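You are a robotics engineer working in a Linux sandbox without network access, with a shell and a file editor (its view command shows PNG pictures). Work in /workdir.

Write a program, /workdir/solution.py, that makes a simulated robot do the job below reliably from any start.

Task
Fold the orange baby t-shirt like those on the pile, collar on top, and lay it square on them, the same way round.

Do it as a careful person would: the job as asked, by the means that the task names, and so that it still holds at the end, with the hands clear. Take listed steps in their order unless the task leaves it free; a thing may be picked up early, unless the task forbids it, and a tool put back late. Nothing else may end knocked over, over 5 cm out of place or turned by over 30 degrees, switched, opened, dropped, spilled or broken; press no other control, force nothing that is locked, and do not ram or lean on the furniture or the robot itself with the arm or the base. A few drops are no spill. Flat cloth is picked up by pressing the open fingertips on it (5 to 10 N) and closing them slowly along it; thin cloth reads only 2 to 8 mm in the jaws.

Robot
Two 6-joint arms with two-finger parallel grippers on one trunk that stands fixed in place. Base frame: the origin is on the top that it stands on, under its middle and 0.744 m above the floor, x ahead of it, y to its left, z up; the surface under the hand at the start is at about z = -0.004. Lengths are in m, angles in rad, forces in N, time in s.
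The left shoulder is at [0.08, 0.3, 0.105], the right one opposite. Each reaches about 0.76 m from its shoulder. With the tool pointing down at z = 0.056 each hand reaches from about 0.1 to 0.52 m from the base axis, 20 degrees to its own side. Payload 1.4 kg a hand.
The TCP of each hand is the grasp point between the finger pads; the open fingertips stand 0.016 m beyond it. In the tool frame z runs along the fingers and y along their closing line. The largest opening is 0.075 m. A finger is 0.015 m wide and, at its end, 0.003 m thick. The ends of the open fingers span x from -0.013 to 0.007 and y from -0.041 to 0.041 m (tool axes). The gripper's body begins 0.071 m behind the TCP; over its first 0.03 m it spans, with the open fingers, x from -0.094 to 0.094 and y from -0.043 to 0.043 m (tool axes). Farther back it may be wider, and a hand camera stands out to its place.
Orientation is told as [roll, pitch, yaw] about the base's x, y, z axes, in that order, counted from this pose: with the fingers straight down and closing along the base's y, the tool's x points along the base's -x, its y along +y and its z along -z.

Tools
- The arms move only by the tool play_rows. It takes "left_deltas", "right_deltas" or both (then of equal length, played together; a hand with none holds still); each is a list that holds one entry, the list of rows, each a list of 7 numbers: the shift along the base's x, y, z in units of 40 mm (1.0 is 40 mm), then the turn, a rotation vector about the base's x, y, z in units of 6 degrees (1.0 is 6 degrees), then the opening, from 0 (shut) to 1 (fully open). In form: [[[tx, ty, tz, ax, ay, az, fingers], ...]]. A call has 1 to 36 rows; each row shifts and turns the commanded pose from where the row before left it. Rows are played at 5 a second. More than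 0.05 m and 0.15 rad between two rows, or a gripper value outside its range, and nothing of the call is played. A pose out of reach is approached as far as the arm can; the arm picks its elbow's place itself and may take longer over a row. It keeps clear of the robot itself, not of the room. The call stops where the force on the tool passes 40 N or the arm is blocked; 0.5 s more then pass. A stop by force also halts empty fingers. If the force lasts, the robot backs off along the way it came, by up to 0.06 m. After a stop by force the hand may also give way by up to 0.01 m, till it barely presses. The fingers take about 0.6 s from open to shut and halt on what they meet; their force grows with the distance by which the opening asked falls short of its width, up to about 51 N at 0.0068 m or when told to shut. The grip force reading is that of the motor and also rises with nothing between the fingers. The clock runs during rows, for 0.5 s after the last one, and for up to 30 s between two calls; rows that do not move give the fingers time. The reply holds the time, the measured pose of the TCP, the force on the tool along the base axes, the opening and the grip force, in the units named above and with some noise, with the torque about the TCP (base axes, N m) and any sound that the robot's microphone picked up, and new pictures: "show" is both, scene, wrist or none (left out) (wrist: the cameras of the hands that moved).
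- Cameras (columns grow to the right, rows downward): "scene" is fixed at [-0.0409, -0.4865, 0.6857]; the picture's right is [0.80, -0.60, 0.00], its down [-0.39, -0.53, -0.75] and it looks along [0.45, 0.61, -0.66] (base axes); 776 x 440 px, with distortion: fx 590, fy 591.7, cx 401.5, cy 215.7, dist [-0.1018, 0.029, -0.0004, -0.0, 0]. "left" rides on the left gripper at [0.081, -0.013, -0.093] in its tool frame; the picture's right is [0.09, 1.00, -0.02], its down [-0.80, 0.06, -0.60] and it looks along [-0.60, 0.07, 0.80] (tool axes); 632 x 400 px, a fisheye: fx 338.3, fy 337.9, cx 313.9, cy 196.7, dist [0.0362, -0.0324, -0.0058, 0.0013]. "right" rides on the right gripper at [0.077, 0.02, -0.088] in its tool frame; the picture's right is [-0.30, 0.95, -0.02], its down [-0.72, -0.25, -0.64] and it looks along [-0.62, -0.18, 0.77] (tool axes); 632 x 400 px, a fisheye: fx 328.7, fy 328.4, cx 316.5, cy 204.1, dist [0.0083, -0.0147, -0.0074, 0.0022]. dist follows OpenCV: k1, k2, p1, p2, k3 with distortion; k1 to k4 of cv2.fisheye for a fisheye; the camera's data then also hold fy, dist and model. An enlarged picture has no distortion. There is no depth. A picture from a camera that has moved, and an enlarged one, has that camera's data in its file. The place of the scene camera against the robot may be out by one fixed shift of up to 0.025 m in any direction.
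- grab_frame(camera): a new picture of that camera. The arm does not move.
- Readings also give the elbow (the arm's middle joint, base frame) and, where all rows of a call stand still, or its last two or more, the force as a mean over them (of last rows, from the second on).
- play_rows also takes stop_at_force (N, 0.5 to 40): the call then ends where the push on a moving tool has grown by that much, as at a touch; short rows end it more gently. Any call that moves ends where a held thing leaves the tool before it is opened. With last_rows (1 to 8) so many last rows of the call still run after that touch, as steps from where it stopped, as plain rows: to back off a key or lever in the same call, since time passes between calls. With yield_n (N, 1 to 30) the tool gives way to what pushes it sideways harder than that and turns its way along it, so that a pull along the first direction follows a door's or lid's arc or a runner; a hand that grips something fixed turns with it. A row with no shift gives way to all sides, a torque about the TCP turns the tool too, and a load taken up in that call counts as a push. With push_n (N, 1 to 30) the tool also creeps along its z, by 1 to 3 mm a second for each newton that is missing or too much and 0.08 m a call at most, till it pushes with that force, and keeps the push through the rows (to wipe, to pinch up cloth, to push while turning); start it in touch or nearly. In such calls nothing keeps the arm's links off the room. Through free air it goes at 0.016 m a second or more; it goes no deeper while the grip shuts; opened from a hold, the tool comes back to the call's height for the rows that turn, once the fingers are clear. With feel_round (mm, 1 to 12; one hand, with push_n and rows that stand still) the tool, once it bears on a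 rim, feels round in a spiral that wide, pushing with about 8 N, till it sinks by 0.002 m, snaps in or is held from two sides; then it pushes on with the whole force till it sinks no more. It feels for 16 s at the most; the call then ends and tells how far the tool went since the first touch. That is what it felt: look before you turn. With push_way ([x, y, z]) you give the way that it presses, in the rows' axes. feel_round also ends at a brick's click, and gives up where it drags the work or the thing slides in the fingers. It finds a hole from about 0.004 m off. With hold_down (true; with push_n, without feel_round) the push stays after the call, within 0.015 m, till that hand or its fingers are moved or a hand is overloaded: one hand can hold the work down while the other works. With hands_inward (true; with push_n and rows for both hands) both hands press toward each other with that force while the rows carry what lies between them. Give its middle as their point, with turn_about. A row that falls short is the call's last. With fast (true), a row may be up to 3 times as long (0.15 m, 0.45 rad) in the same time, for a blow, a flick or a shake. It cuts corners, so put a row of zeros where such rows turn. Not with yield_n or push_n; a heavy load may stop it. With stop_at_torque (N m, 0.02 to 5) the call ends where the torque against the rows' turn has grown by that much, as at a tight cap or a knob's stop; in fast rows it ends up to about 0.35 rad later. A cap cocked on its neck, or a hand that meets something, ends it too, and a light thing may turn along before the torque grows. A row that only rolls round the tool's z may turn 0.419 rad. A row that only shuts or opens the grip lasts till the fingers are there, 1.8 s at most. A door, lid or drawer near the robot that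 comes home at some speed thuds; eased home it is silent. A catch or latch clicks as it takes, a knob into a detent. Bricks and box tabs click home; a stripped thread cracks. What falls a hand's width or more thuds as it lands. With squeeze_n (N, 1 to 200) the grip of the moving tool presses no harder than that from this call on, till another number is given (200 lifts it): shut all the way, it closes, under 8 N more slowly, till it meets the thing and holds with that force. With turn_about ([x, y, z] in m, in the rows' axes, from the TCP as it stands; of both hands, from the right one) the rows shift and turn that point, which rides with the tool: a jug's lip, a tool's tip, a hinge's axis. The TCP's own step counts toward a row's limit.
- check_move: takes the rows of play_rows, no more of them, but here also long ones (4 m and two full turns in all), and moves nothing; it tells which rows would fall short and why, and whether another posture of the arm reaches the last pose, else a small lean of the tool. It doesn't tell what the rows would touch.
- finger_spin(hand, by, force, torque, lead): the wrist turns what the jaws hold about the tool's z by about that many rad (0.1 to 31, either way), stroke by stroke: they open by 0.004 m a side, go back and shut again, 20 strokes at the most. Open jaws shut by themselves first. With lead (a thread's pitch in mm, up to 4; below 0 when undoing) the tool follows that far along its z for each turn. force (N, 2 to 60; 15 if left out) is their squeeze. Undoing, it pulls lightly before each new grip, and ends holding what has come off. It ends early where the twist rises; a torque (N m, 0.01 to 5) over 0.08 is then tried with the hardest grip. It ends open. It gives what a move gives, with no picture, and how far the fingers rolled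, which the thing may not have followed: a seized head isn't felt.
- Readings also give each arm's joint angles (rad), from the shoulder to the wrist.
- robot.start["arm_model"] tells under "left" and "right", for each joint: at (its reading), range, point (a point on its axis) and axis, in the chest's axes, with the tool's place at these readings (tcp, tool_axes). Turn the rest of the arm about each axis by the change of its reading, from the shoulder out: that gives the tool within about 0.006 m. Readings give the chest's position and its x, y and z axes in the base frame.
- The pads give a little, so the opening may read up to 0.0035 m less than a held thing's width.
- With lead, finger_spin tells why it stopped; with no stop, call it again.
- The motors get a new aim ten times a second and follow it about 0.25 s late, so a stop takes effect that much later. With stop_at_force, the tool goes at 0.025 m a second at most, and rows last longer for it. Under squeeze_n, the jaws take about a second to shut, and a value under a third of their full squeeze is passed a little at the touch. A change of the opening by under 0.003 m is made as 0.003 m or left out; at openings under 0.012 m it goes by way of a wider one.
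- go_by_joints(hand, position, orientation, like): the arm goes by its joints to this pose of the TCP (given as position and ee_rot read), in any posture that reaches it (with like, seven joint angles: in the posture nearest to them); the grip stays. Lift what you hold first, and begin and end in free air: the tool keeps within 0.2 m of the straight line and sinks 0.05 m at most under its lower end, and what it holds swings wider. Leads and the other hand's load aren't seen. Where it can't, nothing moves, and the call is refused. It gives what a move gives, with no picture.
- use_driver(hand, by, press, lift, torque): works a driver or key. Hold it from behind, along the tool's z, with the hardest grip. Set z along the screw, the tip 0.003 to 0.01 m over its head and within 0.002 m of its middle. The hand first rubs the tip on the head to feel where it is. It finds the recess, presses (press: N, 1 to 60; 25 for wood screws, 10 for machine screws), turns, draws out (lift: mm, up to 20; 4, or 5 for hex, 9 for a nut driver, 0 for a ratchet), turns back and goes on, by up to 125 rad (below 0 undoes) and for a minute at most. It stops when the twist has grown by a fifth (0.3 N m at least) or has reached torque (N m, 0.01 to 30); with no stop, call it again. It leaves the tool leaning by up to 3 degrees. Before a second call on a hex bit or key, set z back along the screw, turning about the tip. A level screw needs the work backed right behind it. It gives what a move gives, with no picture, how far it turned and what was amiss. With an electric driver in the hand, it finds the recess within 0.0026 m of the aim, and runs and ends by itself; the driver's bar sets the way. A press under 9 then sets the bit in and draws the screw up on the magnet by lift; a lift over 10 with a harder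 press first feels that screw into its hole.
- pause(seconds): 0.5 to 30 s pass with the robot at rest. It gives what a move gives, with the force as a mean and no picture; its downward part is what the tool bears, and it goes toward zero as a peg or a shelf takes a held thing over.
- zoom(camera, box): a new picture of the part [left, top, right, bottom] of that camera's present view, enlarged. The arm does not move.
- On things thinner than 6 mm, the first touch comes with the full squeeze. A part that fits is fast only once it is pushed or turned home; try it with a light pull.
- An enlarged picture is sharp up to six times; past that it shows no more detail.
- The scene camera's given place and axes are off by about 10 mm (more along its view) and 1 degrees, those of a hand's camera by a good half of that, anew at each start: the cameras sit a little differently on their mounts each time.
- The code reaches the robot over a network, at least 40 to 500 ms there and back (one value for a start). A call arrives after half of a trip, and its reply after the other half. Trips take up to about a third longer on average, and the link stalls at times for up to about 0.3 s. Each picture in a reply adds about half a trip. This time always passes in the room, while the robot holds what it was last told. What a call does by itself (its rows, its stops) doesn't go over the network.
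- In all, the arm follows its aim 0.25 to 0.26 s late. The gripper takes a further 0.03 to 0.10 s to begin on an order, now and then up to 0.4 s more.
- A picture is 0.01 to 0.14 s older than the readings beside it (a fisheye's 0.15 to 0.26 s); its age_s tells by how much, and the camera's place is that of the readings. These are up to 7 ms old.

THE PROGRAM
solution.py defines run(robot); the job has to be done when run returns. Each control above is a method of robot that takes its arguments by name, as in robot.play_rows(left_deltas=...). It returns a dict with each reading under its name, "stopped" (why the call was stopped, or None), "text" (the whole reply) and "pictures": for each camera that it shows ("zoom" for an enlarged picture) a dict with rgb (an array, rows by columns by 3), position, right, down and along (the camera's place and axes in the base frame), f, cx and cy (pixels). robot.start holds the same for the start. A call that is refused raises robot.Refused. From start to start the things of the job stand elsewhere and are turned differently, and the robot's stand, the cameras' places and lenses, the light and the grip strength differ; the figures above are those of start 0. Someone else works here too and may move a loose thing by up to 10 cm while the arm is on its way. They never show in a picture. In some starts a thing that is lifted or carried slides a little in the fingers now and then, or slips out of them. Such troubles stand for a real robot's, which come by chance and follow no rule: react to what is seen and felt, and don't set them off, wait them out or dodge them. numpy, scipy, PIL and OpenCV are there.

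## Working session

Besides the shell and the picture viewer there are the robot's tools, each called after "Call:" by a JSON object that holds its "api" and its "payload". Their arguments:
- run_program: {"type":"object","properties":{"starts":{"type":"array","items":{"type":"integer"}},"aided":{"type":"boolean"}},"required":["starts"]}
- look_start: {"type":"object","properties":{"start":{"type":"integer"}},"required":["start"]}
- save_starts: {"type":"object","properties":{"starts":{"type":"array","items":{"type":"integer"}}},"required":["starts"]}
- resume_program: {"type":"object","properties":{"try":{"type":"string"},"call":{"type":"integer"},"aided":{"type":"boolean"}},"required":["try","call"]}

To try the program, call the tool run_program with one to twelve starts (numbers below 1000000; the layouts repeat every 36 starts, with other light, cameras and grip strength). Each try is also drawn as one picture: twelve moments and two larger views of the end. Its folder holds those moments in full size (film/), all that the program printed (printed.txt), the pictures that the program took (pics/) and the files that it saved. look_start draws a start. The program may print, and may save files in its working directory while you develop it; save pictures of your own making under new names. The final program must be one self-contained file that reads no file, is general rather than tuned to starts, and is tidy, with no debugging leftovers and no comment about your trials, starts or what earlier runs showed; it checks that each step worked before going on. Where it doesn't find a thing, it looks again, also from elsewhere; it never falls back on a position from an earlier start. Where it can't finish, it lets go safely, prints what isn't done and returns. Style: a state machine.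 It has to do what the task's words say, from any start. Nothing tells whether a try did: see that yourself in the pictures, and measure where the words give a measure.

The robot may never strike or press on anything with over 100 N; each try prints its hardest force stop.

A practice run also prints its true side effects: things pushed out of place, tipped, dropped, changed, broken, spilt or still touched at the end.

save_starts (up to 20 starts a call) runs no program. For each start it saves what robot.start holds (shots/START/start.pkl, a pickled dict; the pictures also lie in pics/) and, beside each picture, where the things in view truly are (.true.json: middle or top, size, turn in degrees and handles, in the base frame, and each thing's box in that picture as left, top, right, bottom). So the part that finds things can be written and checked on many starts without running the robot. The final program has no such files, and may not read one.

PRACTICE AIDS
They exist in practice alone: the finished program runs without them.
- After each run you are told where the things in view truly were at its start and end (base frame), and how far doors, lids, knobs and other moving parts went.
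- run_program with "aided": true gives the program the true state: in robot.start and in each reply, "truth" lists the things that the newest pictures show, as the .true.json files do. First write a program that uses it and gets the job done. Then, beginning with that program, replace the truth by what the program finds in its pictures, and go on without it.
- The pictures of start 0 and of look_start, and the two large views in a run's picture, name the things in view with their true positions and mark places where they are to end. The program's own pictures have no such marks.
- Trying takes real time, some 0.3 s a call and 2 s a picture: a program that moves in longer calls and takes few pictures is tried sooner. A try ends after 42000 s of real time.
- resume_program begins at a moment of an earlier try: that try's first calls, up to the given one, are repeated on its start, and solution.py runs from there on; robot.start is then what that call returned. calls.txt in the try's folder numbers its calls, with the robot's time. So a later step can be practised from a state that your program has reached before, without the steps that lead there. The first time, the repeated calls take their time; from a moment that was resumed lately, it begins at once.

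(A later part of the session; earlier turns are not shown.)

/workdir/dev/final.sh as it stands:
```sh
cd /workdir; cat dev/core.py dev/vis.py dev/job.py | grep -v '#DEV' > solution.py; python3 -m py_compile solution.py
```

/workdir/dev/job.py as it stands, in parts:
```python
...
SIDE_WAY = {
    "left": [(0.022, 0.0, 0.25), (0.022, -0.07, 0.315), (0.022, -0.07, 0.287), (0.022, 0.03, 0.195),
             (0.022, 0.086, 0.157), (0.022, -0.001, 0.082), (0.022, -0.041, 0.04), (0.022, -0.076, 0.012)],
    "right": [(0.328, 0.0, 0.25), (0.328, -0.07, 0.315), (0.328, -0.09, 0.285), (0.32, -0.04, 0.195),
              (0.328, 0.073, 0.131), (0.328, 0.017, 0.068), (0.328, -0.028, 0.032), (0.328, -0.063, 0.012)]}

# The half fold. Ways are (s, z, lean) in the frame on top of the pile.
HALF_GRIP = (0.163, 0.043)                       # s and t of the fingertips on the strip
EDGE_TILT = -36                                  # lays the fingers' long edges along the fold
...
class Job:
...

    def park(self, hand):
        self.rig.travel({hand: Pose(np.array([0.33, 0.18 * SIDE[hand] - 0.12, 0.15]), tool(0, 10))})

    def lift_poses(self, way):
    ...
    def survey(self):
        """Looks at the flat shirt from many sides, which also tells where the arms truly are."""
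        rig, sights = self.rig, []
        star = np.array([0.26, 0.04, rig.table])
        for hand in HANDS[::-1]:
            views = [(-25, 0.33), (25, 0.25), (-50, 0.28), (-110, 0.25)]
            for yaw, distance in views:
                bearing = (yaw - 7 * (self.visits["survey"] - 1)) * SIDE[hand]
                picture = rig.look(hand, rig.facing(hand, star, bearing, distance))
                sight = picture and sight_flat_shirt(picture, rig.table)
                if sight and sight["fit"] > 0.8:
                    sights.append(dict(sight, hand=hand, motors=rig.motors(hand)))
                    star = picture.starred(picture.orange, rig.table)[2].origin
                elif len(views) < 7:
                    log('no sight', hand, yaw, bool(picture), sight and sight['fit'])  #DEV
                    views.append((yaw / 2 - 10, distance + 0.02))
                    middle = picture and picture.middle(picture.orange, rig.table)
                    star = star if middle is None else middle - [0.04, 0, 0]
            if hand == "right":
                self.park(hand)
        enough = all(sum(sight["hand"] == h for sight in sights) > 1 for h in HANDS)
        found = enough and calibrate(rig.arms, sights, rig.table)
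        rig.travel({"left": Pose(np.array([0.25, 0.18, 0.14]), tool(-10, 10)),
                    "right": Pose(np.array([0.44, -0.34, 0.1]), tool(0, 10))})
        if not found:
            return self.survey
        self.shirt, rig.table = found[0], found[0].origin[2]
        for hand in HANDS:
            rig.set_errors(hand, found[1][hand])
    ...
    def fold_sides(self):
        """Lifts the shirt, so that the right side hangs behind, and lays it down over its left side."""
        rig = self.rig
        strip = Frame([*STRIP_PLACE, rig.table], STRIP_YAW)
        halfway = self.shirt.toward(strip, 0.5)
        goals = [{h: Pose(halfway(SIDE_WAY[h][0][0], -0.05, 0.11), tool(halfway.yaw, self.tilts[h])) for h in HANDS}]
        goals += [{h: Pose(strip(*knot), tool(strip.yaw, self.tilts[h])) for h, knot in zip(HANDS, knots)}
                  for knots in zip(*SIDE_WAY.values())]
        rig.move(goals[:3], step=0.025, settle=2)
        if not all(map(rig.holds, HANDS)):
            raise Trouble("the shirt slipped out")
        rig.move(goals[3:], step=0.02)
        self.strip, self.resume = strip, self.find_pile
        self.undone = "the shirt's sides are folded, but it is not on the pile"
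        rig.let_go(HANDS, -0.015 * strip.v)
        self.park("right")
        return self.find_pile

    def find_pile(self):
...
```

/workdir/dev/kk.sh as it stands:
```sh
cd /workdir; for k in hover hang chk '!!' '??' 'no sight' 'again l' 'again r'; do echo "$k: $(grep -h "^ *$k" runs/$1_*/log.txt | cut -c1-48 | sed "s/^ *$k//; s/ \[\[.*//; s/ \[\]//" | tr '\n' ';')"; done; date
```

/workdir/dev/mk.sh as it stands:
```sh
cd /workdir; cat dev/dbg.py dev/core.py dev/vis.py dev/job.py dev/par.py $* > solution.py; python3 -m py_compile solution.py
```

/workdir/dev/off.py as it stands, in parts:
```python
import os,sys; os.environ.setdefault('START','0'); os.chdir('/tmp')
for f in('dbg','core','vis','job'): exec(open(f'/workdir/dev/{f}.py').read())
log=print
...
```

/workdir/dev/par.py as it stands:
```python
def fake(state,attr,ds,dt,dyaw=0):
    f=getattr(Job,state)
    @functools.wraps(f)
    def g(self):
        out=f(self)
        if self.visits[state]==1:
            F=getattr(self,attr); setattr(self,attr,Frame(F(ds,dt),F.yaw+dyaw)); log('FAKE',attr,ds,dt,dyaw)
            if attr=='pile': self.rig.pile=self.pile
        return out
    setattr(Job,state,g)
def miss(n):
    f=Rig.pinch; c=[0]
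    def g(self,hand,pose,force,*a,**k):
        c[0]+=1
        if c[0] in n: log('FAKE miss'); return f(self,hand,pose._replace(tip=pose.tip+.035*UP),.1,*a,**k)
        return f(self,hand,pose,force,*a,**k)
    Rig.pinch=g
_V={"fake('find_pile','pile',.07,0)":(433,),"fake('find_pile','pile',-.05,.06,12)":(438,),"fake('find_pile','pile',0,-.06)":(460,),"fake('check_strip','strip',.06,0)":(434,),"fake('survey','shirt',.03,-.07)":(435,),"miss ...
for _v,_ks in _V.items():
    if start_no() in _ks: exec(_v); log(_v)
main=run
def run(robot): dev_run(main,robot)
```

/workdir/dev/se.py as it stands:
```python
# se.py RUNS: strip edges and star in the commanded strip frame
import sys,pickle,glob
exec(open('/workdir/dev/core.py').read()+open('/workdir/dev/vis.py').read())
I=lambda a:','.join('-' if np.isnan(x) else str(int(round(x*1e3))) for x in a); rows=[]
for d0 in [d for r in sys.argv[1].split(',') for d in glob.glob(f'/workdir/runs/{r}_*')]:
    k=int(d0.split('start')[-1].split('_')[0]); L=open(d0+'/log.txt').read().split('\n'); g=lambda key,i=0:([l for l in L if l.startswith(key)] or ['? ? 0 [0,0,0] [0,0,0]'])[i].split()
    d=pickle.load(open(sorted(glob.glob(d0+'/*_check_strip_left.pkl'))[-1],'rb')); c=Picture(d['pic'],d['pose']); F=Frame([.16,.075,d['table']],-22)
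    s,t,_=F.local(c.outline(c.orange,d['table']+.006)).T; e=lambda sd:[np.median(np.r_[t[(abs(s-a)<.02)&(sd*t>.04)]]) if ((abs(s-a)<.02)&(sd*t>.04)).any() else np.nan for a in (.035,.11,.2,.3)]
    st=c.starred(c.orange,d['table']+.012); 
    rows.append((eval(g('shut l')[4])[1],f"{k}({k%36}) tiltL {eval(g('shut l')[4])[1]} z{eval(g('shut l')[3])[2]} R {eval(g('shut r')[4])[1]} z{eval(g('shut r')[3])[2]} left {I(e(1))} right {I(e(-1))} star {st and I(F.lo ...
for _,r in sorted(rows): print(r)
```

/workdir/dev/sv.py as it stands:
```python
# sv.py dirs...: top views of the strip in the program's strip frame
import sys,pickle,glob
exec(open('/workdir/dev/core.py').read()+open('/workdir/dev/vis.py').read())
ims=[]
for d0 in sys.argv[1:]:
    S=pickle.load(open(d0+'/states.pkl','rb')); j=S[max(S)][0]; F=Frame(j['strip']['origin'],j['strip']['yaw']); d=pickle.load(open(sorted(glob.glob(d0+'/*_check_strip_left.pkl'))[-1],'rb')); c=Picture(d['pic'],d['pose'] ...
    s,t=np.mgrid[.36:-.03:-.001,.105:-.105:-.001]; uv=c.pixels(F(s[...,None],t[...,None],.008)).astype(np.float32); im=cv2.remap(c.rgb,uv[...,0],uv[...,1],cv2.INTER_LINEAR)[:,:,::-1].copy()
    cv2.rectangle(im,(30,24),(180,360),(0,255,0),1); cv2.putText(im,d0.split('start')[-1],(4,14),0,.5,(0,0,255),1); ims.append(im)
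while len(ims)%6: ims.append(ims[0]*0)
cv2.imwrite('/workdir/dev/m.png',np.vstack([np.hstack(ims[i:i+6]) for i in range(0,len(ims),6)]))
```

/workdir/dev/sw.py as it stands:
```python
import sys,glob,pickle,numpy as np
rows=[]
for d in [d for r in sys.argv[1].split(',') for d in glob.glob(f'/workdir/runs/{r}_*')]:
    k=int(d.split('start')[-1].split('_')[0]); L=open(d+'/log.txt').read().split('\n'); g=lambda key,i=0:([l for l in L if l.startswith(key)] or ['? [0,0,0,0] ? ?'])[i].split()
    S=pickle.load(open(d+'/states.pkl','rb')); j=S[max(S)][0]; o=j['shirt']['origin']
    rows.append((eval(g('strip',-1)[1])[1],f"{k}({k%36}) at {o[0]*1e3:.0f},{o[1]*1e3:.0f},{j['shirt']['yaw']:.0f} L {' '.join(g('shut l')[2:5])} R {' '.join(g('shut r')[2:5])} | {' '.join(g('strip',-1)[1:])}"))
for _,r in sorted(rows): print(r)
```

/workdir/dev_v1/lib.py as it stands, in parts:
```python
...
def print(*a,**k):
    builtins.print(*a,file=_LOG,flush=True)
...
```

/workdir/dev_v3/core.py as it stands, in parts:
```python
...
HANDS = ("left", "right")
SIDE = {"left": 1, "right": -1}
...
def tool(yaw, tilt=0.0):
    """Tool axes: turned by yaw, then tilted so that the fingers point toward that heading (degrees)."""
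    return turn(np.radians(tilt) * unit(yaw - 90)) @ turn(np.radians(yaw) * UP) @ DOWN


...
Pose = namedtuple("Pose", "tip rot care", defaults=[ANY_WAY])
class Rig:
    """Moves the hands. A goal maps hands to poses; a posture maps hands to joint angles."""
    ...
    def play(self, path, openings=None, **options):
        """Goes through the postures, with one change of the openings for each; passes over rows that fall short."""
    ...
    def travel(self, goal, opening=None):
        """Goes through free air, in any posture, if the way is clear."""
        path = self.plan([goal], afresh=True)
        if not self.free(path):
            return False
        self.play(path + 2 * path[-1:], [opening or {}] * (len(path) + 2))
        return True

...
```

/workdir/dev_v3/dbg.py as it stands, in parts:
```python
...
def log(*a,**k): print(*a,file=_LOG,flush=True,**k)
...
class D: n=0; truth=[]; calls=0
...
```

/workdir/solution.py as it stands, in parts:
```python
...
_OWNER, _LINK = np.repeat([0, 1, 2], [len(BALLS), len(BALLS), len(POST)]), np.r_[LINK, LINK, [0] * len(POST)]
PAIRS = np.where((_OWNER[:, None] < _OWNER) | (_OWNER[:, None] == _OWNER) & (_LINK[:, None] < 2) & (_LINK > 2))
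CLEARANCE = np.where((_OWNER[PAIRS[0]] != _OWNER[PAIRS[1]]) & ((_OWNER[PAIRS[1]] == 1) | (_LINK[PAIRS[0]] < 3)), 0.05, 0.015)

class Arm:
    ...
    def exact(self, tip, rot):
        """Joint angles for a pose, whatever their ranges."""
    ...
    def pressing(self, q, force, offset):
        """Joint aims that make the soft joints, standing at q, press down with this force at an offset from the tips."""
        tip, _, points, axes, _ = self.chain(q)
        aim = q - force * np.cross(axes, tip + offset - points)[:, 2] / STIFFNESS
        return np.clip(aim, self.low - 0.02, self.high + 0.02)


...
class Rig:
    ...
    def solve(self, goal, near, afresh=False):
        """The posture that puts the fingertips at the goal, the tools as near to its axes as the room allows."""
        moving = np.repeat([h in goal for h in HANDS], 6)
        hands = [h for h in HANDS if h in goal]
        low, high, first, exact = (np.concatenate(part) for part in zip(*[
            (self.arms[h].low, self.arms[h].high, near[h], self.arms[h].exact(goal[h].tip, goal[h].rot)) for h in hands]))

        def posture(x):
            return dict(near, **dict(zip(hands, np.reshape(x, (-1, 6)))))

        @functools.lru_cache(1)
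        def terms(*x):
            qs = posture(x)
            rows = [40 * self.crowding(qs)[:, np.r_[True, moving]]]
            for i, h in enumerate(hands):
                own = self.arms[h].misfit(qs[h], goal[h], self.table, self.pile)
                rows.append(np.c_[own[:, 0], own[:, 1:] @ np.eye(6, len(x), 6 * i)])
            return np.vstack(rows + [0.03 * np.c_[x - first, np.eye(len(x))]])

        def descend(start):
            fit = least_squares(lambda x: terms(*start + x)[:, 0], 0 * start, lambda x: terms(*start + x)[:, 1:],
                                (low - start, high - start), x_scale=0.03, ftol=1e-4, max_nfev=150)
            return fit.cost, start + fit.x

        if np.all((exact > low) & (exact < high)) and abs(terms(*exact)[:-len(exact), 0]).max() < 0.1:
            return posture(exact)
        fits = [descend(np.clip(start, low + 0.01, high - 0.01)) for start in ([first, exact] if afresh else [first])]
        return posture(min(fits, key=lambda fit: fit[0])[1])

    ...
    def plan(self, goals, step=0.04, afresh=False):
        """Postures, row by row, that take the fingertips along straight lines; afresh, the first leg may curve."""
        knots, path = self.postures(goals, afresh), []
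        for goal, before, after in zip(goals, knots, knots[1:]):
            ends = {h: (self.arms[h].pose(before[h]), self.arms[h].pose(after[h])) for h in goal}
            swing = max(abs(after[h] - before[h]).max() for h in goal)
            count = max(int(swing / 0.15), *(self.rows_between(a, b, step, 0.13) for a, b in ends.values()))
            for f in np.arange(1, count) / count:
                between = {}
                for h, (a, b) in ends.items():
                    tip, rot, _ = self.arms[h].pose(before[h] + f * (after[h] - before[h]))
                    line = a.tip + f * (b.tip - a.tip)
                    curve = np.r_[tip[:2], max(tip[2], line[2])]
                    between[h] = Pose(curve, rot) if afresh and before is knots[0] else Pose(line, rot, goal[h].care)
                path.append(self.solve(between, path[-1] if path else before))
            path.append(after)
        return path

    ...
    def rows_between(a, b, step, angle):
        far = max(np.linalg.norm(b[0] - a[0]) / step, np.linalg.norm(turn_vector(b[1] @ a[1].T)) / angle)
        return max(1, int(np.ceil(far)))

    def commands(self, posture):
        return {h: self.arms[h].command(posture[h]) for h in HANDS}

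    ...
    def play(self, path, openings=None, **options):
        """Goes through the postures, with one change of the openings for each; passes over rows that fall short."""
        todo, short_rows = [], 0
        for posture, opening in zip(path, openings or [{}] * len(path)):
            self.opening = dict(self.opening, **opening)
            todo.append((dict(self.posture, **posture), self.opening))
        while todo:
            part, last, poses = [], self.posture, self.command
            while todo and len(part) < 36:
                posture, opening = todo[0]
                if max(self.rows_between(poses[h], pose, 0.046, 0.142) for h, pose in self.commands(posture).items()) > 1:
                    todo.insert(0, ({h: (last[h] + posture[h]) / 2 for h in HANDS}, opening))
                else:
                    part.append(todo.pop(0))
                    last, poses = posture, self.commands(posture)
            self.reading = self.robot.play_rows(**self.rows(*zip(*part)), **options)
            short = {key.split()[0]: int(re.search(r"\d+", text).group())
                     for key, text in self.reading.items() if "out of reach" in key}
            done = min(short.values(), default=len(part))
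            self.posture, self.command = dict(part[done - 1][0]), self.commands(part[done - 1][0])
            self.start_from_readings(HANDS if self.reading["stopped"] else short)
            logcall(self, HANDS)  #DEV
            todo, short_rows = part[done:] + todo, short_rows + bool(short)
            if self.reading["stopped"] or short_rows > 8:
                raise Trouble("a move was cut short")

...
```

```bash
cd /workdir && python3 - <<'E'
s=open('dev/job.py').read()
def rep(a,b):
    global s
    assert s.count(a)==1,a
    s=s.replace(a,b)
rep('''    def park(self, hand):
        self.rig.travel({hand: Pose(np.array([0.33, 0.18 * SIDE[hand] - 0.12, 0.15]), tool(0, 10))})
''','''    def park(self, hand, aside=0.3):
        self.rig.travel({hand: Pose(np.array([0.33, aside * SIDE[hand], 0.15]), tool(0, 10))})
''')
rep('''        for hand in HANDS[::-1]:
            views = [(-25, 0.33), (25, 0.25), (-50, 0.28), (-110, 0.25)]
''','''        for hand, other in (HANDS[::-1], HANDS):
            self.park(other)
            views = [(-25, 0.33), (25, 0.25), (-50, 0.28), (-110, 0.25)]
''')
rep('''            if hand == "right":
                self.park(hand)
''','')
rep('''        for hand in HANDS[::-1]:
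            self.park(hand)
''','''        self.park("right")
        self.park("left", aside=0.06)
''')
rep('''        goals += [{h: Pose(strip(*knot), tool(strip.yaw, self.tilts[h])) for h, knot in zip(HANDS, knots)}
                  for knots in zip(*SIDE_WAY.values())]
''','''        ways = [SIDE_WAY[h] + min(self.tilts[h], 0) * SIDE_WAY_PER_DEGREE for h in HANDS]
        goals += [{h: Pose(strip(*knot), tool(strip.yaw, self.tilts[h])) for h, knot in zip(HANDS, knots)}
                  for knots in zip(*ways)]
''')
rep('''
# The half fold. Ways''','''# Fingers that lean back hold a longer piece of the fold line, so the sleeve hangs higher and would land later.
SIDE_WAY_PER_DEGREE = np.outer([0, 1, 1, 1, 1, 0.5, 0.25, 0], [0, 0.0004, 0.00025])

# The half fold. Ways''')
open('dev/job.py','w').write(s)
p=open('dev/par.py').read()
i=p.index('_V={'); j=p.index('for _v,_ks')
p=p[:i]+'''def slip(state,hand):
    f=Rig.move; c=[0]
    def g(self,*a,**k):
        f(self,*a,**k)
        if D.tag==state and not c[0]:
            c[0]=1; log('FAKE slip'); self.play([{}]*2,[{hand:.5},{hand:0}])
    Rig.move=g
_V={"fake('find_pile','pile',.07,0)":(469,),"fake('check_strip','strip',.06,0)":(470,),"slip('fold_sides','right')":(471,)}
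'''+p[j:]
open('dev/par.py','w').write(p)
E
bash dev/mk.sh; python3 - <<'E'
import pickle
for r in ('048_start372','048_start374','048_start376','053_start447'):
    S=pickle.load(open(f'/workdir/runs/{r}/states.pkl','rb')); print(S[max(S)][0]['tilts'])
E
cat dev/feas6.py | head -30
```

```text
{'left': np.float64(-33.36069444254024), 'right': np.float64(5.8348088335332795)}
{'left': np.float64(-25.93598520533075), 'right': np.float64(-4.04555665541648)}
{'left': np.float64(-23.182093146997275), 'right': np.float64(-4.892613719774236)}
{'left': np.float64(-0.00040801062427610866), 'right': np.float64(26.698878660624274)}
exec(open('/workdir/dev/off.py').read()); exec(open('/workdir/dev/layouts.py').read())
class R:
    def check_move(**k): return dict(text='')
def go(j,name,pose,top,out):
    rig=j.rig; arm=rig.arms['left']; path=[rig.posture]+rig.plan([{'left':pose}],afresh=True); q=np.array([p['left'] for p in path]); rig.posture=path[-1]
    jump=np.degrees(abs(np.diff(q,axis=0)).max()); cl=1; lo=1
    for x in q:
        tip,rot,_,_,balls=arm.chain(x); pts=np.vstack([balls[8:],tip+rot@[0,.04,0],tip+rot@[0,-.04,0]]); r=np.r_[RADII[8:24],0,0]; l=j.pile.local(pts)
        cl=min(cl,(np.linalg.norm(l-np.clip(l,[0,-.085,-1],[.18,.085,top]),axis=1)-r).min()); lo=min(lo,(pts[:,2]-r).min()-rig.table)
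    g=min(rig.crowding(p)[:,0].min() for p in path)
    tip,rot,_=arm.pose(q[-1]); lens=tip+rot@arm.lens
    bad=jump>15 or cl<.03 or g<-.012
    if bad or V: out.append(f'{name}:n{len(q)} j{jump:.0f} c{cl*1e3:.0f} lo{lo*1e3:.0f} g{g*1e3:.0f}')
    return lens,rot@arm.sight
V=int(os.environ.get('V',0))
def one(k):
    R.start=pickle.load(open(f'/workdir/shots/{k}/start.pkl','rb')); D.truth=LAYOUTS[k]; j=Job(R); rig=j.rig; j.pile=true_pile(); rig.table=true_shirt().origin[2]; out=[]
    j.strip=Frame([*STRIP_PLACE,rig.table],STRIP_YAW)
    rig.posture=rig.postures([{'left':Pose(j.strip(.022,-.09,.07),tool(STRIP_YAW))}])[-1]
    c=j.pile(.089,0); L=[]
    for i,(b,a,h) in enumerate(PILE_VIEWS[:3]):
        lens,sight=go(j,f'p{i}',rig.above('left',c if i else np.array([*PILE_PLACES[0],.05]),b,a,h),0,out); d=(c-lens)/np.linalg.norm(c-lens); L.append(d); 
        if V or np.degrees(np.arccos(d@sight))>(15 if i else 38): out.append(f'off{i} {np.degrees(np.arccos(d@sight)):.0f}')
    out.append(f'base {np.degrees(np.arccos(L[1]@L[2])):.0f}')
    rig.pile=j.pile
    lens,_=go(j,'strip',rig.facing('left',j.strip(.168,0),STRIP_YAW-90,.31),0,out); out.append(ints(j.strip.local(lens)*1e3))
    globals()['log']=lambda *a:0; j.choose_way()
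    go(j,'hover',half_hold(j.way.side,j.strip,HALF_GRIP[0],.06),0,out)
    rig.posture=rig.postures(left_goals(j.lift_poses(j.way)+j.lay_poses(j.way)))[-1]; a=rig.aim('left')
    rig.posture=rig.postures(left_goals([Pose(a.tip+.06*j.pile.u+.13*UP,a.rot,SQUARE_FOLD)]))[-1]
```

Call:
{"api": "run_program", "payload": {"starts": [469,470,471,480,516,552,482,518,554,484,520,556], "aided": true}}

```text
start 469: the program ran to its end; ended at 182 s after 98 calls; force stops 0; side effects: none; picture: runs/054_start469/film.png
truly, at the start (base frame, m): orange baby t-shirt middle [0.322, 0.052, -0.004], its own corners (two of the hem, then the upper outer ends) [[0.476, -0.114, -0.004], [0.526, 0.15, -0.002], [0.275, 0.274, -0.004], [0.197, -0.137, -0.003]], the middle of its top edge [0.164, 0.082, -0.005], 100% lying open; folded blue baby t-shirt middle [0.359, 0.402, 0.044], turned 67.0 degrees; folded yellow baby t-shirt middle [0.355, 0.406, 0.024], turned 68.0 degrees; folded green baby t-shirt middle [0.362, 0.408, 0.004], turned 66.0 degrees
truly, at the end (base frame, m): orange baby t-shirt middle [0.355, 0.408, 0.068], its own corners (two of the hem, then the upper outer ends) [[0.256, 0.416, 0.075], [0.276, 0.463, 0.062], [0.34, 0.355, 0.064], [0.34, 0.441, 0.067]], the middle of its top edge [0.28, 0.443, 0.07], 27% lying open; folded blue baby t-shirt middle [0.359, 0.402, 0.044], turned 67.0 degrees; folded yellow baby t-shirt middle [0.355, 0.406, 0.024], turned 68.0 degrees
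The shirt is folded and lies on the pile.

start 470: the program ran to its end; ended at 146 s after 90 calls; force stops 0; side effects: none; picture: runs/054_start470/film.png
truly, at the start (base frame, m): orange baby t-shirt middle [0.316, 0.09, -0.007], its own corners (two of the hem, then the upper outer ends) [[0.502, -0.04, -0.007], [0.494, 0.23, -0.005], [0.223, 0.297, -0.006], [0.234, -0.121, -0.006]], the middle of its top edge [0.155, 0.086, -0.007], 100% lying open; folded blue baby t-shirt middle [0.418, 0.556, 0.041], turned 107.0 degrees; folded yellow baby t-shirt middle [0.416, 0.545, 0.021], turned 108.0 degrees; folded green baby t-shirt middle [0.419, 0.553, 0.001], turned 105.0 degrees
truly, at the end (base frame, m): orange baby t-shirt middle [0.43, 0.551, 0.065], its own corners (two of the hem, then the upper outer ends) [[0.359, 0.492, 0.061], [0.339, 0.545, 0.062], [0.458, 0.523, 0.06], [0.38, 0.566, 0.066]], the middle of its top edge [0.346, 0.532, 0.064], 27% lying open
The shirt is folded and lies on the pile.

start 471: the program ran to its end; ended at 295 s after 200 calls; force stops 0; side effects: none; picture: runs/054_start471/film.png
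truly, at the start (base frame, m): orange baby t-shirt middle [0.278, 0.133, -0.006], its own corners (two of the hem, then the upper outer ends) [[0.486, 0.045, -0.006], [0.423, 0.306, -0.004], [0.143, 0.315, -0.005], [0.242, -0.091, -0.005]], the middle of its top edge [0.121, 0.095, -0.007], 100% lying open; folded blue baby t-shirt middle [0.287, 0.48, 0.042], turned 79.0 degrees; folded yellow baby t-shirt middle [0.283, 0.485, 0.022], turned 81.0 degrees; folded green baby t-shirt middle [0.29, 0.49, 0.001], turned 78.0 degrees
truly, at the end (base frame, m): orange baby t-shirt middle [0.161, 0.076, 0.014], its own corners (two of the hem, then the upper outer ends) [[0.179, -0.043, 0.001], [0.239, 0.002, -0.007], [0.108, 0.067, -0.007], [0.119, 0.107, 0.015]], the middle of its top edge [0.096, 0.063, 0.017], 23% lying open; folded blue baby t-shirt middle [0.287, 0.48, 0.042], turned 79.0 degrees; folded yellow baby t-shirt middle [0.283, 0.485, 0.022], turned 81.0 degrees
Trouble in the step 'fold_sides': the shirt slipped out
The step 'survey' does not work.
Not done: the shirt is neither folded nor on the pile.

start 480: the program ran to its end; ended at 151 s after 83 calls; force stops 0; side effects: none; picture: runs/054_start480/film.png
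truly, at the start (base frame, m): orange baby t-shirt middle [0.292, -0.086, -0.007], its own corners (two of the hem, then the upper outer ends) [[0.48, -0.213, -0.007], [0.468, 0.056, -0.005], [0.196, 0.119, -0.007], [0.214, -0.298, -0.006]], the middle of its top edge [0.131, -0.093, -0.008], 100% lying open; folded blue baby t-shirt middle [0.269, 0.312, 0.041], turned 64.0 degrees; folded green baby t-shirt middle [0.273, 0.319, 0.0], turned 62.0 degrees
truly, at the end (base frame, m): orange baby t-shirt middle [0.283, 0.308, 0.065], its own corners (two of the hem, then the upper outer ends) [[0.205, 0.304, 0.056], [0.235, 0.386, 0.058], [0.257, 0.273, 0.06], [0.262, 0.338, 0.063]], the middle of its top edge [0.202, 0.345, 0.052], 27% lying open; folded blue baby t-shirt middle [0.269, 0.312, 0.041], turned 64.0 degrees
The shirt is folded and lies on the pile.

start 516: the program ran to its end; ended at 151 s after 83 calls; force stops 0; side effects: none; picture: runs/054_start516/film.png
truly, at the start (base frame, m): orange baby t-shirt middle [0.292, -0.086, -0.007], its own corners (two of the hem, then the upper outer ends) [[0.48, -0.213, -0.007], [0.468, 0.056, -0.005], [0.196, 0.119, -0.007], [0.214, -0.298, -0.006]], the middle of its top edge [0.131, -0.093, -0.008], 100% lying open; folded blue baby t-shirt middle [0.269, 0.312, 0.041], turned 64.0 degrees; folded yellow baby t-shirt middle [0.266, 0.318, 0.021], turned 65.0 degrees; folded green baby t-shirt middle [0.273, 0.319, 0.0], turned 62.0 degrees
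truly, at the end (base frame, m): orange baby t-shirt middle [0.286, 0.309, 0.065], its own corners (two of the hem, then the upper outer ends) [[0.205, 0.311, 0.059], [0.218, 0.36, 0.057], [0.264, 0.25, 0.065], [0.263, 0.331, 0.062]], the middle of its top edge [0.205, 0.353, 0.054], 26% lying open; folded blue baby t-shirt middle [0.269, 0.312, 0.041], turned 64.0 degrees; folded yellow baby t-shirt middle [0.266, 0.318, 0.021], turned 65.0 degrees; folded green baby t-shirt middle [0.273, 0.319, 0.0], turned 62.0 degrees
The shirt is folded and lies on the pile.

start 552: the program ran to its end; ended at 151 s after 83 calls; force stops 0; side effects: none; picture: runs/054_start552/film.png
truly, at the start (base frame, m): orange baby t-shirt middle [0.292, -0.086, -0.007], its own corners (two of the hem, then the upper outer ends) [[0.48, -0.213, -0.007], [0.468, 0.056, -0.005], [0.196, 0.119, -0.007], [0.214, -0.298, -0.006]], the middle of its top edge [0.131, -0.093, -0.008], 100% lying open; folded blue baby t-shirt middle [0.269, 0.312, 0.041], turned 64.0 degrees; folded yellow baby t-shirt middle [0.266, 0.318, 0.021], turned 65.0 degrees; folded green baby t-shirt middle [0.273, 0.319, 0.0], turned 62.0 degrees
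truly, at the end (base frame, m): orange baby t-shirt middle [0.282, 0.307, 0.065], its own corners (two of the hem, then the upper outer ends) [[0.211, 0.303, 0.066], [0.21, 0.357, 0.056], [0.264, 0.256, 0.061], [0.263, 0.334, 0.063]], the middle of its top edge [0.204, 0.353, 0.056], 26% lying open; folded blue baby t-shirt middle [0.269, 0.312, 0.041], turned 64.0 degrees; folded yellow baby t-shirt middle [0.266, 0.318, 0.021], turned 65.0 degrees; folded green baby t-shirt middle [0.273, 0.319, 0.0], turned 62.0 degrees
The shirt is folded and lies on the pile.

start 482: the program ran to its end; ended at 154 s after 86 calls; force stops 0; side effects: none; picture: runs/054_start482/film.png
truly, at the start (base frame, m): orange baby t-shirt middle [0.248, 0.08, -0.006], its own corners (two of the hem, then the upper outer ends) [[0.4, -0.088, -0.006], [0.453, 0.176, -0.004], [0.204, 0.302, -0.005], [0.121, -0.108, -0.005]], the middle of its top edge [0.09, 0.112, -0.006], 100% lying open; folded blue baby t-shirt middle [0.266, 0.434, 0.042], turned 81.0 degrees; folded yellow baby t-shirt middle [0.262, 0.432, 0.022], turned 82.0 degrees; folded green baby t-shirt middle [0.269, 0.439, 0.002], turned 80.0 degrees
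truly, at the end (base frame, m): orange baby t-shirt middle [0.267, 0.44, 0.066], its own corners (two of the hem, then the upper outer ends) [[0.176, 0.389, 0.065], [0.194, 0.466, 0.064], [0.229, 0.427, 0.057], [0.247, 0.479, 0.066]], the middle of its top edge [0.18, 0.453, 0.062], 28% lying open; folded blue baby t-shirt middle [0.266, 0.434, 0.042], turned 81.0 degrees; folded yellow baby t-shirt middle [0.262, 0.432, 0.022], turned 82.0 degrees; folded green baby t-shirt middle [0.269, 0.439, 0.002], turned 80.0 degrees
The shirt is folded and lies on the pile.

start 518: the program ran to its end; ended at 149 s after 86 calls; force stops 0; side effects: none; picture: runs/054_start518/film.png
truly, at the start (base frame, m): orange baby t-shirt middle [0.248, 0.08, -0.006], its own corners (two of the hem, then the upper outer ends) [[0.4, -0.088, -0.006], [0.453, 0.176, -0.004], [0.204, 0.302, -0.005], [0.121, -0.108, -0.005]], the middle of its top edge [0.09, 0.112, -0.006], 100% lying open; folded blue baby t-shirt middle [0.266, 0.434, 0.042], turned 81.0 degrees; folded yellow baby t-shirt middle [0.262, 0.432, 0.022], turned 82.0 degrees; folded green baby t-shirt middle [0.269, 0.439, 0.002], turned 80.0 degrees
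truly, at the end (base frame, m): orange baby t-shirt middle [0.271, 0.437, 0.066], its own corners (two of the hem, then the upper outer ends) [[0.192, 0.417, 0.065], [0.194, 0.451, 0.063], [0.268, 0.39, 0.063], [0.251, 0.465, 0.065]], the middle of its top edge [0.181, 0.455, 0.061], 27% lying open; folded blue baby t-shirt middle [0.266, 0.434, 0.042], turned 81.0 degrees; folded yellow baby t-shirt middle [0.262, 0.432, 0.022], turned 82.0 degrees; folded green baby t-shirt middle [0.269, 0.439, 0.002], turned 80.0 degrees
The shirt is folded and lies on the pile.

start 554: the program ran to its end; ended at 171 s after 83 calls; force stops 0; side effects: none; picture: runs/054_start554/film.png
truly, at the start (base frame, m): orange baby t-shirt middle [0.248, 0.08, -0.006], its own corners (two of the hem, then the upper outer ends) [[0.4, -0.088, -0.006], [0.453, 0.176, -0.004], [0.204, 0.302, -0.005], [0.121, -0.108, -0.005]], the middle of its top edge [0.09, 0.112, -0.006], 100% lying open; folded blue baby t-shirt middle [0.266, 0.434, 0.042], turned 81.0 degrees; folded yellow baby t-shirt middle [0.262, 0.432, 0.022], turned 82.0 degrees; folded green baby t-shirt middle [0.269, 0.439, 0.002], turned 80.0 degrees
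truly, at the end (base frame, m): orange baby t-shirt middle [0.268, 0.433, 0.065], its own corners (two of the hem, then the upper outer ends) [[0.188, 0.406, 0.061], [0.186, 0.459, 0.06], [0.246, 0.389, 0.062], [0.24, 0.479, 0.066]], the middle of its top edge [0.181, 0.451, 0.062], 27% lying open
The shirt is folded and lies on the pile.

start 484: the program ran to its end; ended at 144 s after 83 calls; force stops 0; side effects: none; picture: runs/054_start484/film.png
truly, at the start (base frame, m): orange baby t-shirt middle [0.243, 0.023, -0.002], its own corners (two of the hem, then the upper outer ends) [[0.369, -0.165, -0.002], [0.46, 0.088, 0.0], [0.231, 0.249, -0.001], [0.09, -0.144, -0.001]], the middle of its top edge [0.092, 0.077, -0.003], 100% lying open; folded blue baby t-shirt middle [0.258, 0.385, 0.046], turned 50.0 degrees; folded yellow baby t-shirt middle [0.254, 0.383, 0.026], turned 51.0 degrees; folded green baby t-shirt middle [0.262, 0.383, 0.006], turned 48.0 degrees
truly, at the end (base frame, m): orange baby t-shirt middle [0.267, 0.385, 0.068], its own corners (two of the hem, then the upper outer ends) [[0.183, 0.421, 0.066], [0.226, 0.467, 0.067], [0.238, 0.363, 0.065], [0.245, 0.433, 0.07]], the middle of its top edge [0.197, 0.434, 0.065], 29% lying open; folded blue baby t-shirt middle [0.258, 0.385, 0.046], turned 50.0 degrees; folded yellow baby t-shirt middle [0.254, 0.383, 0.026], turned 51.0 degrees; folded green baby t-shirt middle [0.262, 0.383, 0.006], turned 48.0 degrees
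The shirt is folded and lies on the pile.

start 520: the program ran to its end; ended at 164 s after 86 calls; force stops 0; side effects: none; picture: runs/054_start520/film.png
truly, at the start (base frame, m): orange baby t-shirt middle [0.243, 0.023, -0.002], its own corners (two of the hem, then the upper outer ends) [[0.369, -0.165, -0.002], [0.46, 0.088, 0.0], [0.231, 0.249, -0.001], [0.09, -0.144, -0.001]], the middle of its top edge [0.092, 0.077, -0.003], 100% lying open; folded blue baby t-shirt middle [0.258, 0.385, 0.046], turned 50.0 degrees; folded yellow baby t-shirt middle [0.254, 0.383, 0.026], turned 51.0 degrees; folded green baby t-shirt middle [0.262, 0.383, 0.006], turned 48.0 degrees
truly, at the end (base frame, m): orange baby t-shirt middle [0.269, 0.386, 0.068], its own corners (two of the hem, then the upper outer ends) [[0.178, 0.41, 0.07], [0.209, 0.45, 0.065], [0.22, 0.377, 0.066], [0.262, 0.418, 0.068]], the middle of its top edge [0.207, 0.44, 0.068], 28% lying open; folded blue baby t-shirt middle [0.258, 0.385, 0.046], turned 50.0 degrees; folded yellow baby t-shirt middle [0.254, 0.383, 0.026], turned 51.0 degrees
The shirt is folded and lies on the pile.

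start 556: the program ran to its end; ended at 153 s after 86 calls; force stops 0; side effects: none; picture: runs/054_start556/film.png
truly, at the start (base frame, m): orange baby t-shirt middle [0.243, 0.023, -0.002], its own corners (two of the hem, then the upper outer ends) [[0.369, -0.165, -0.002], [0.46, 0.088, 0.0], [0.231, 0.249, -0.001], [0.09, -0.144, -0.001]], the middle of its top edge [0.092, 0.077, -0.003], 100% lying open; folded blue baby t-shirt middle [0.258, 0.385, 0.046], turned 50.0 degrees; folded yellow baby t-shirt middle [0.254, 0.383, 0.026], turned 51.0 degrees; folded green baby t-shirt middle [0.262, 0.383, 0.006], turned 48.0 degrees
truly, at the end (base frame, m): orange baby t-shirt middle [0.267, 0.384, 0.07], its own corners (two of the hem, then the upper outer ends) [[0.176, 0.411, 0.074], [0.212, 0.471, 0.067], [0.237, 0.328, 0.068], [0.257, 0.408, 0.067]], the middle of its top edge [0.205, 0.44, 0.069], 26% lying open; folded blue baby t-shirt middle [0.258, 0.385, 0.046], turned 50.0 degrees; folded yellow baby t-shirt middle [0.254, 0.383, 0.026], turned 51.0 degrees
The shirt is folded and lies on the pile.
```

```bash
cd /workdir && python3 dev/se.py 054 2>&1 | tail -12; python3 dev/ev.py 054 6 230; bash dev/kk.sh 054
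```

```text
Traceback (most recent call last):
  File "/workdir/dev/se.py", line 7, in <module>
    d=pickle.load(open(sorted(glob.glob(d0+'/*_check_strip_left.pkl'))[-1],'rb')); c=Picture(d['pic'],d['pose']); F=Frame([.16,.075,d['table']],-22)
                       ~~~~~~~~~~~~~~~~~~~~~~~~~~~~~~~~~~~~~~~~~~~~~~~^^^^
IndexError: list index out of range
469(1) 1 0 d 87 151,141,127 w 6.4 seen [12,-1,-10,-5] | hem -100,-27 -100,24 sl 1,-51 -33,28 n -89,7 c -6,4 top 34 pe [1,1,-7,1]
470(2) 1 0 d 87 156,147,135 w 6.6 seen [-6,8,-4,-14] | hem -75,-44 -79,13 sl 29,-43 -33,21 n -76,-2 c 10,-8 top 34 pe [10,-8,-8,-1]
471 -    . 200 294.8 ('l', [-2, 3, 1], -1, 75.0) ('r', [5, -4, -1], 1, 75.0)
480(12) 1 0 t 102 144,138,130 w 7.0 seen [-6,5,11,-8] | hem -54,-35 -63,52 sl 6,-40 -18,20 n -75,0 c 14,3 top 41 pe [-7,-6,0,2]
482(14) 1 0 d 87 145,147,149 w 7.0 seen [6,-7,-7,1] | hem -82,-59 -76,20 sl -35,-13 -26,41 n -88,5 c 0,6 top 34 pe [-17,2,-3,0]
484(16) 1 0 d 87 154,151,146 w 6.4 seen [-3,5,2,4] | hem -81,-21 -77,42 sl -1,-30 -41,28 n -78,-2 c 7,6 top 35 pe [0,0,-8,1]
516(12) 1 0 t 102 141,137,132 w 7.3 seen [-6,-7,11,-2] | hem -57,-29 -67,21 sl 23,-58 -14,14 n -75,9 c 17,5 top 38 pe [-8,-4,-4,0]
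518(14) 1 0 d 87 153,144,131 w 7.4 seen [3,-4,-4,-5] | hem -70,-28 -74,6 sl 9,-43 -20,28 n -87,7 c 4,4 top 39 pe [-18,3,7,1]
520(16) 1 0 d 87 155,142,123 w 6.7 seen [-6,-4,2,7] | hem -77,-32 -79,18 sl -24,-31 -18,28 n -74,9 c 8,8 top 31 pe [0,-4,-10,2]
552(12) 1 0 t 102 145,138,128 w 7.0 seen [-9,2,8,-11] | hem -48,-34 -73,15 sl 20,-53 -15,17 n -76,8 c 14,1 top 34 pe [-9,-5,1,1]
554(14) 1 0 d 87 148,140,129 w 7.2 seen [6,-1,-4,-11] | hem -73,-40 -83,12 sl -13,-48 -33,40 n -87,3 c 2,-1 top 32 pe [-18,1,-3,1]
556(16) 1 0 d 87 141,140,138 w 7.0 seen [-3,-10,2,-5] | hem -80,-33 -91,36 sl 21,-57 -16,17 n -76,8 c 8,5 top 36 pe [1,0,-6,0]
hover:  [5,6,9,-10]; [29,6,-54,-4]; [2,9,6,-7]; [-1,-9,3,-7]; [-1,-6,-6,-4]; [2,3,0,-4]; [-1,-6,6,-4]; [2,-6,0,-4]; [-7,0,-3,-4]; [-7,-12,3,-7]; [2,-3,-6,-10]; [-1,0,6,-7];
hang:  [66,-1,-142,-5]; [-3,-1,-4,-5]; [-3,-7,-109,-5]; [-9,-4,-118,-11]; [-9,-10,-7,-8]; [-9,-4,-4,-8]; [-9,-4,-7,-5]; [-9,-7,-4,-14]; [-6,-7,-4,-14]; [-9,-4,-121,-8]; [-6,-7,-7,-8]; [-9,-4,-7,-5];
chk: 
!!: 
??:  Traceback (most recent call last):;
no sight:  right -25 True None; right -25 True None; right 25 True None; right -50 True None; left -25 True None; left 25 True None; left -50 True None; right -25 True None; right 25 True None; right -50 True None; left -25 True None; left 25 True None; left -50 True None; right -25 True None; right 25 True None; right -50 True None; left -25 True None; left 25 True None; left -50 True None;
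again l:  0.87 [0,-8] 1; 0.88 [0,-3] 0; 0.85 [-5,0] -1; 0.89 [-4,1] 0; 0.96 [-5,3] -1; 0.89 [-4,2] 0; 0.81 [-3,2] 0; 0.94 [-2,1] 0; 1.0 [-5,2] 0; 0.81 [-2,2] 0; 0.92 [-4,1] 0; 0.89 [-4,1] 0;
again r:  0.95 [-14,3] 1; 0.79 [-16,6] 1; 0.65 [-5,2] 1; 0.81 [-19,-5] 1; 0.86 [-9,-4] 2; 0.87 [-10,-11] 3; 0.84 [-16,-1] 1; 1.0 [-5,-6] 1; 0.99 [-10,-12] 2; 0.79 [-17,-4] 3; 1.0 [-11,-5] 1; 1.0 [-10,-7] 2;
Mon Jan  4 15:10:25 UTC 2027
```

View /workdir/dev/m.png

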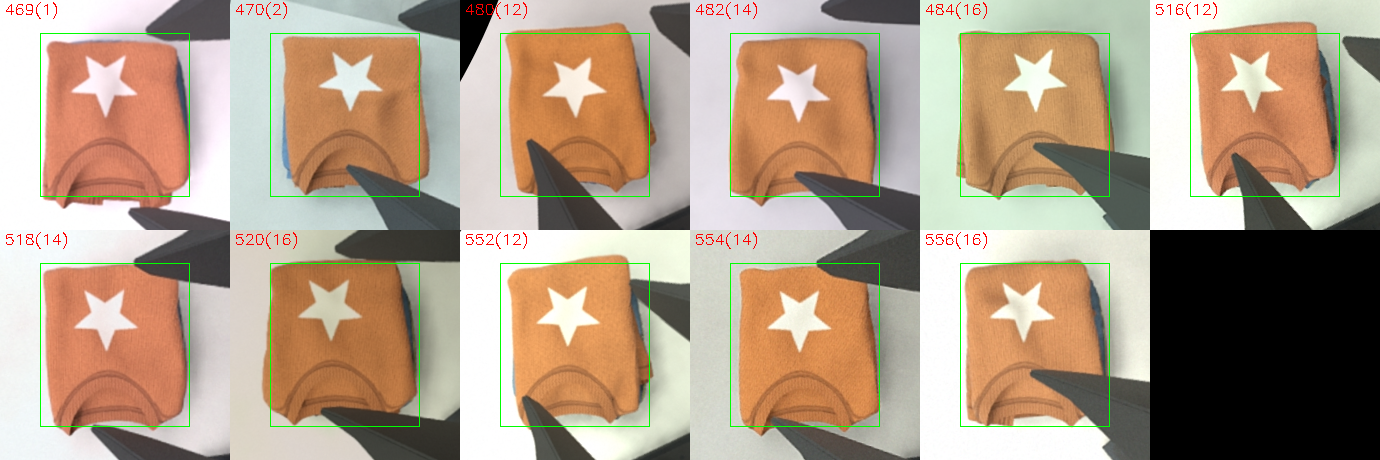

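```bash
cd /workdir && sed -i "s|^    k=int(d0.split('start')\[-1\].split('_')\[0\]); L=|    if not glob.glob(d0+'/*_check_strip_left.pkl'): continue\n&|" dev/se.py && python3 dev/se.py 054; python3 dev/sw.py 054 2>&1 | cut -c1-200 | tail -3; python3 dev/sv.py runs/054_start{480,516,552,482,518,554,484,520,556,469,470}
```

```text
469(1) tiltL -1 z-1 R -7 z-13 left 49,58,59,52 right -93,-87,-77,-75 star 114,-9
470(2) tiltL -1 z6 R -17 z-1 left 52,64,64,53 right -95,-47,-81,-78 star None
484(16) tiltL 22 z-2 R 5 z1 left 57,63,64,59 right -92,-74,-86,-84 star None
556(16) tiltL 22 z0 R 3 z-2 left 48,55,58,55 right -94,-86,-81,-87 star 115,-9
518(14) tiltL 23 z-2 R 0 z-13 left 52,61,61,52 right -,-86,-79,-81 star None
520(16) tiltL 23 z5 R 6 z2 left 57,59,58,54 right -98,-89,-80,-80 star 113,-7
482(14) tiltL 26 z1 R 2 z3 left 55,58,59,53 right -91,-87,-91,-88 star None
554(14) tiltL 27 z3 R 2 z0 left 56,59,60,55 right -91,-84,-77,-79 star 114,-6
552(12) tiltL 30 z-3 R -7 z-5 left -,45,49,46 right -98,-96,-87,-84 star 119,-24
480(12) tiltL 33 z-6 R -7 z-4 left 44,49,51,50 right -100,-92,-85,- star 120,-26
516(12) tiltL 33 z-1 R -7 z-2 left 43,49,52,45 right -90,-89,-85,-86 star 121,-13
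484(16) at 68,61,-17 L 3.1 [2,-3,-2] [0,22,0] R 3.6 [1,0,1] [0,5,2] | [334,154,151,146] [[330,-19],[332,13],[98,-28],[59,42],[-2,0]]
520(16) at 66,62,-17 L 3.2 [0,0,5] [0,23,0] R 2.9 [-1,-2,2] [0,6,1] | [335,155,142,123] [[332,-25],[330,-9],[86,-40],[70,18],[1,11]]
470(2) at 150,85,1 L 3.2 [2,1,6] [0,-1,0] R 2.8 [-5,-1,-1] [0,-17,-1] | [337,156,147,135] [[317,-8],[324,3],[109,-40],[47,20],[-11,-8]]
```

View /workdir/dev/m.png

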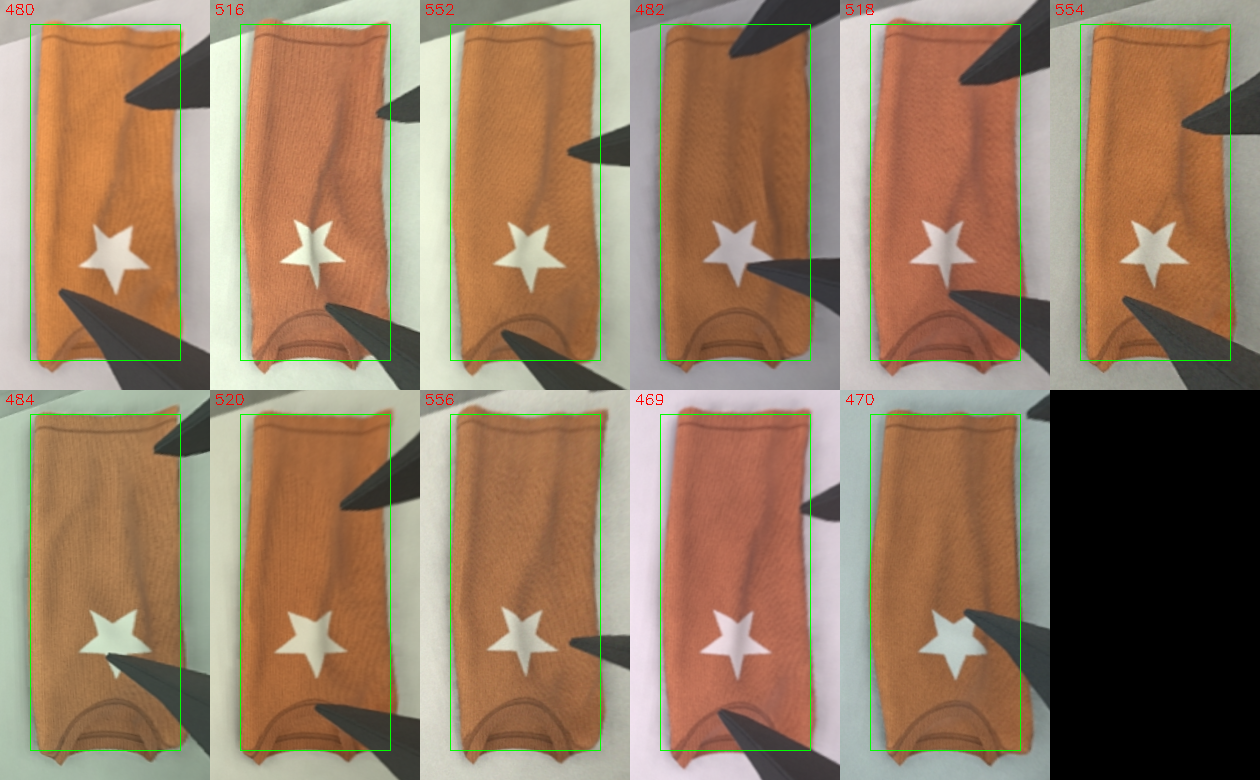

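```bash
cd /workdir && python3 - <<'E'
s=open('dev/job.py').read()
def rep(a,b):
    global s
    assert s.count(a)==1,a
    s=s.replace(a,b)
rep('min(self.tilts[h], 0) * SIDE_WAY_PER_DEGREE','np.clip(self.tilts[h], -22, 0) * SIDE_WAY_PER_DEGREE')
open('dev/job.py','w').write(s)
E
rm -rf dev_v4; mkdir dev_v4; cp dev/{core,vis,job,par,dbg}.py dev_v4/; bash dev/final.sh; python3 -m pyflakes solution.py 2>&1 | head; grep -n "log(\|D\.\|traceback\|DEV\|ints(" solution.py | head; awk 'length>120{print FILENAME": "FNR": "length}' solution.py; wc -l solution.py
python3 - <<'E'
import ast,re
src=open('/workdir/solution.py').read(); t=ast.parse(src); names=set()
for n in ast.walk(t):
    if isinstance(n,(ast.FunctionDef,ast.ClassDef)): names.add(n.name)
    if isinstance(n,ast.Name) and isinstance(n.ctx,ast.Store): names.add(n.id)
    if isinstance(n,ast.Attribute) and isinstance(n.ctx,ast.Store): names.add(n.attr)
    if isinstance(n,ast.alias): names.add((n.asname or n.name))
    if isinstance(n,ast.arg): names.add(n.arg)
print([n for n in names if len(re.findall(r'\b'+n+r'\b',src))<2])
import builtins
print({n.id for n in ast.walk(t) if isinstance(n,ast.Name)}-names-set(dir(builtins)))
E
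```

```text
python3.13: No module named pyflakes
501:            tint = np.log(image / white)
504:        red, green, blue = np.moveaxis(np.log(image / white), 2, 0)
solution.py: 95: 125
solution.py: 214: 121
solution.py: 280: 122
solution.py: 360: 122
solution.py: 459: 121
solution.py: 668: 121
solution.py: 729: 122
solution.py: 743: 121
solution.py: 790: 125
solution.py: 991: 122
1027 solution.py
['__call__']
{'trouble'}
```

```bash
cd /workdir && python3 - <<'E'
F={f:open(f'dev/{f}.py').read() for f in ('core','vis','job')}
def rep(a,b):
    hit=[f for f in F if a in F[f]]; assert len(hit)==1 and F[hit[0]].count(a)==1,a
    F[hit[0]]=F[hit[0]].replace(a,b)
rep('''CLEARANCE = np.where((_OWNER[PAIRS[0]] != _OWNER[PAIRS[1]]) & ((_OWNER[PAIRS[1]] == 1) | (_LINK[PAIRS[0]] < 3)), 0.05, 0.015)''',
'''_WIDE_BERTH = (_OWNER[PAIRS[0]] != _OWNER[PAIRS[1]]) & ((_OWNER[PAIRS[1]] == 1) | (_LINK[PAIRS[0]] < 3))
CLEARANCE = np.where(_WIDE_BERTH, 0.05, 0.015)''')
rep('"""Joint aims that make the soft joints, standing at q, press down with this force at an offset from the tips."""','"""Joint aims that make the soft joints, standing at q, press down with a force at an offset from the tips."""')
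rep('''        low, high, first, exact = (np.concatenate(part) for part in zip(*[
            (self.arms[h].low, self.arms[h].high, near[h], self.arms[h].exact(goal[h].tip, goal[h].rot)) for h in hands]))
''','''        low, high, first, exact = np.hstack([
            (self.arms[h].low, self.arms[h].high, near[h], self.arms[h].exact(*goal[h][:2])) for h in hands])
''')
rep('''            if afresh and before is knots[0]''' if False else '''                    between[h] = Pose(curve, rot) if afresh and before is knots[0] else Pose(line, rot, goal[h].care)''','''                    between[h] = Pose(curve, rot) if afresh and before is knots[0] else Pose(line, rot, goal[h].care)''')
rep('''                if max(self.rows_between(poses[h], pose, 0.046, 0.142) for h, pose in self.commands(posture).items()) > 1:
''','''                aims = self.commands(posture)
                if max(self.rows_between(poses[h], aims[h], 0.046, 0.142) for h in HANDS) > 1:
''')
rep('last, poses = posture, self.commands(posture)','last, poses = posture, aims')
for f in F: open(f'dev/{f}.py','w').write(F[f])
E
bash dev/final.sh; awk 'length>120{print FNR": "$0}' solution.py
```

```text
461:                            [0.155, 0.071], [0.06, 0.079], [0.018, 0.074], [0.007, 0.042], [0.013, 0.0], [0.007, -0.042]])
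670:     """The frame on the middle line of the shirt with its sides folded under; None if the picture shows no such strip."""
731: SET_DOWN = np.array([(0.04, 0.18, -20), (-0.013, 0.17, -25), (-0.023, 0.135, -30), (0.042, 0.11, -25), (0.102, 0.063, 0)])
745:     return np.degrees([np.arcsin(line[2]), np.arctan2(-line @ frame.u, line @ frame.v), np.arctan2(up @ frame.u, up[2])])
792:         poses = [half_hold(way.side, self.pile, s, z, way.lean + lean, LEVEL_FOLD if z > 0.175 or s < -0.04 else SQUARE_FOLD)
993:         rig.shift(["left"], [s * forward + z * UP for s, z in ((0.02, 0.008), (0.06, 0.014), (0.08, 0.07), (0.06, 0.13))],
```

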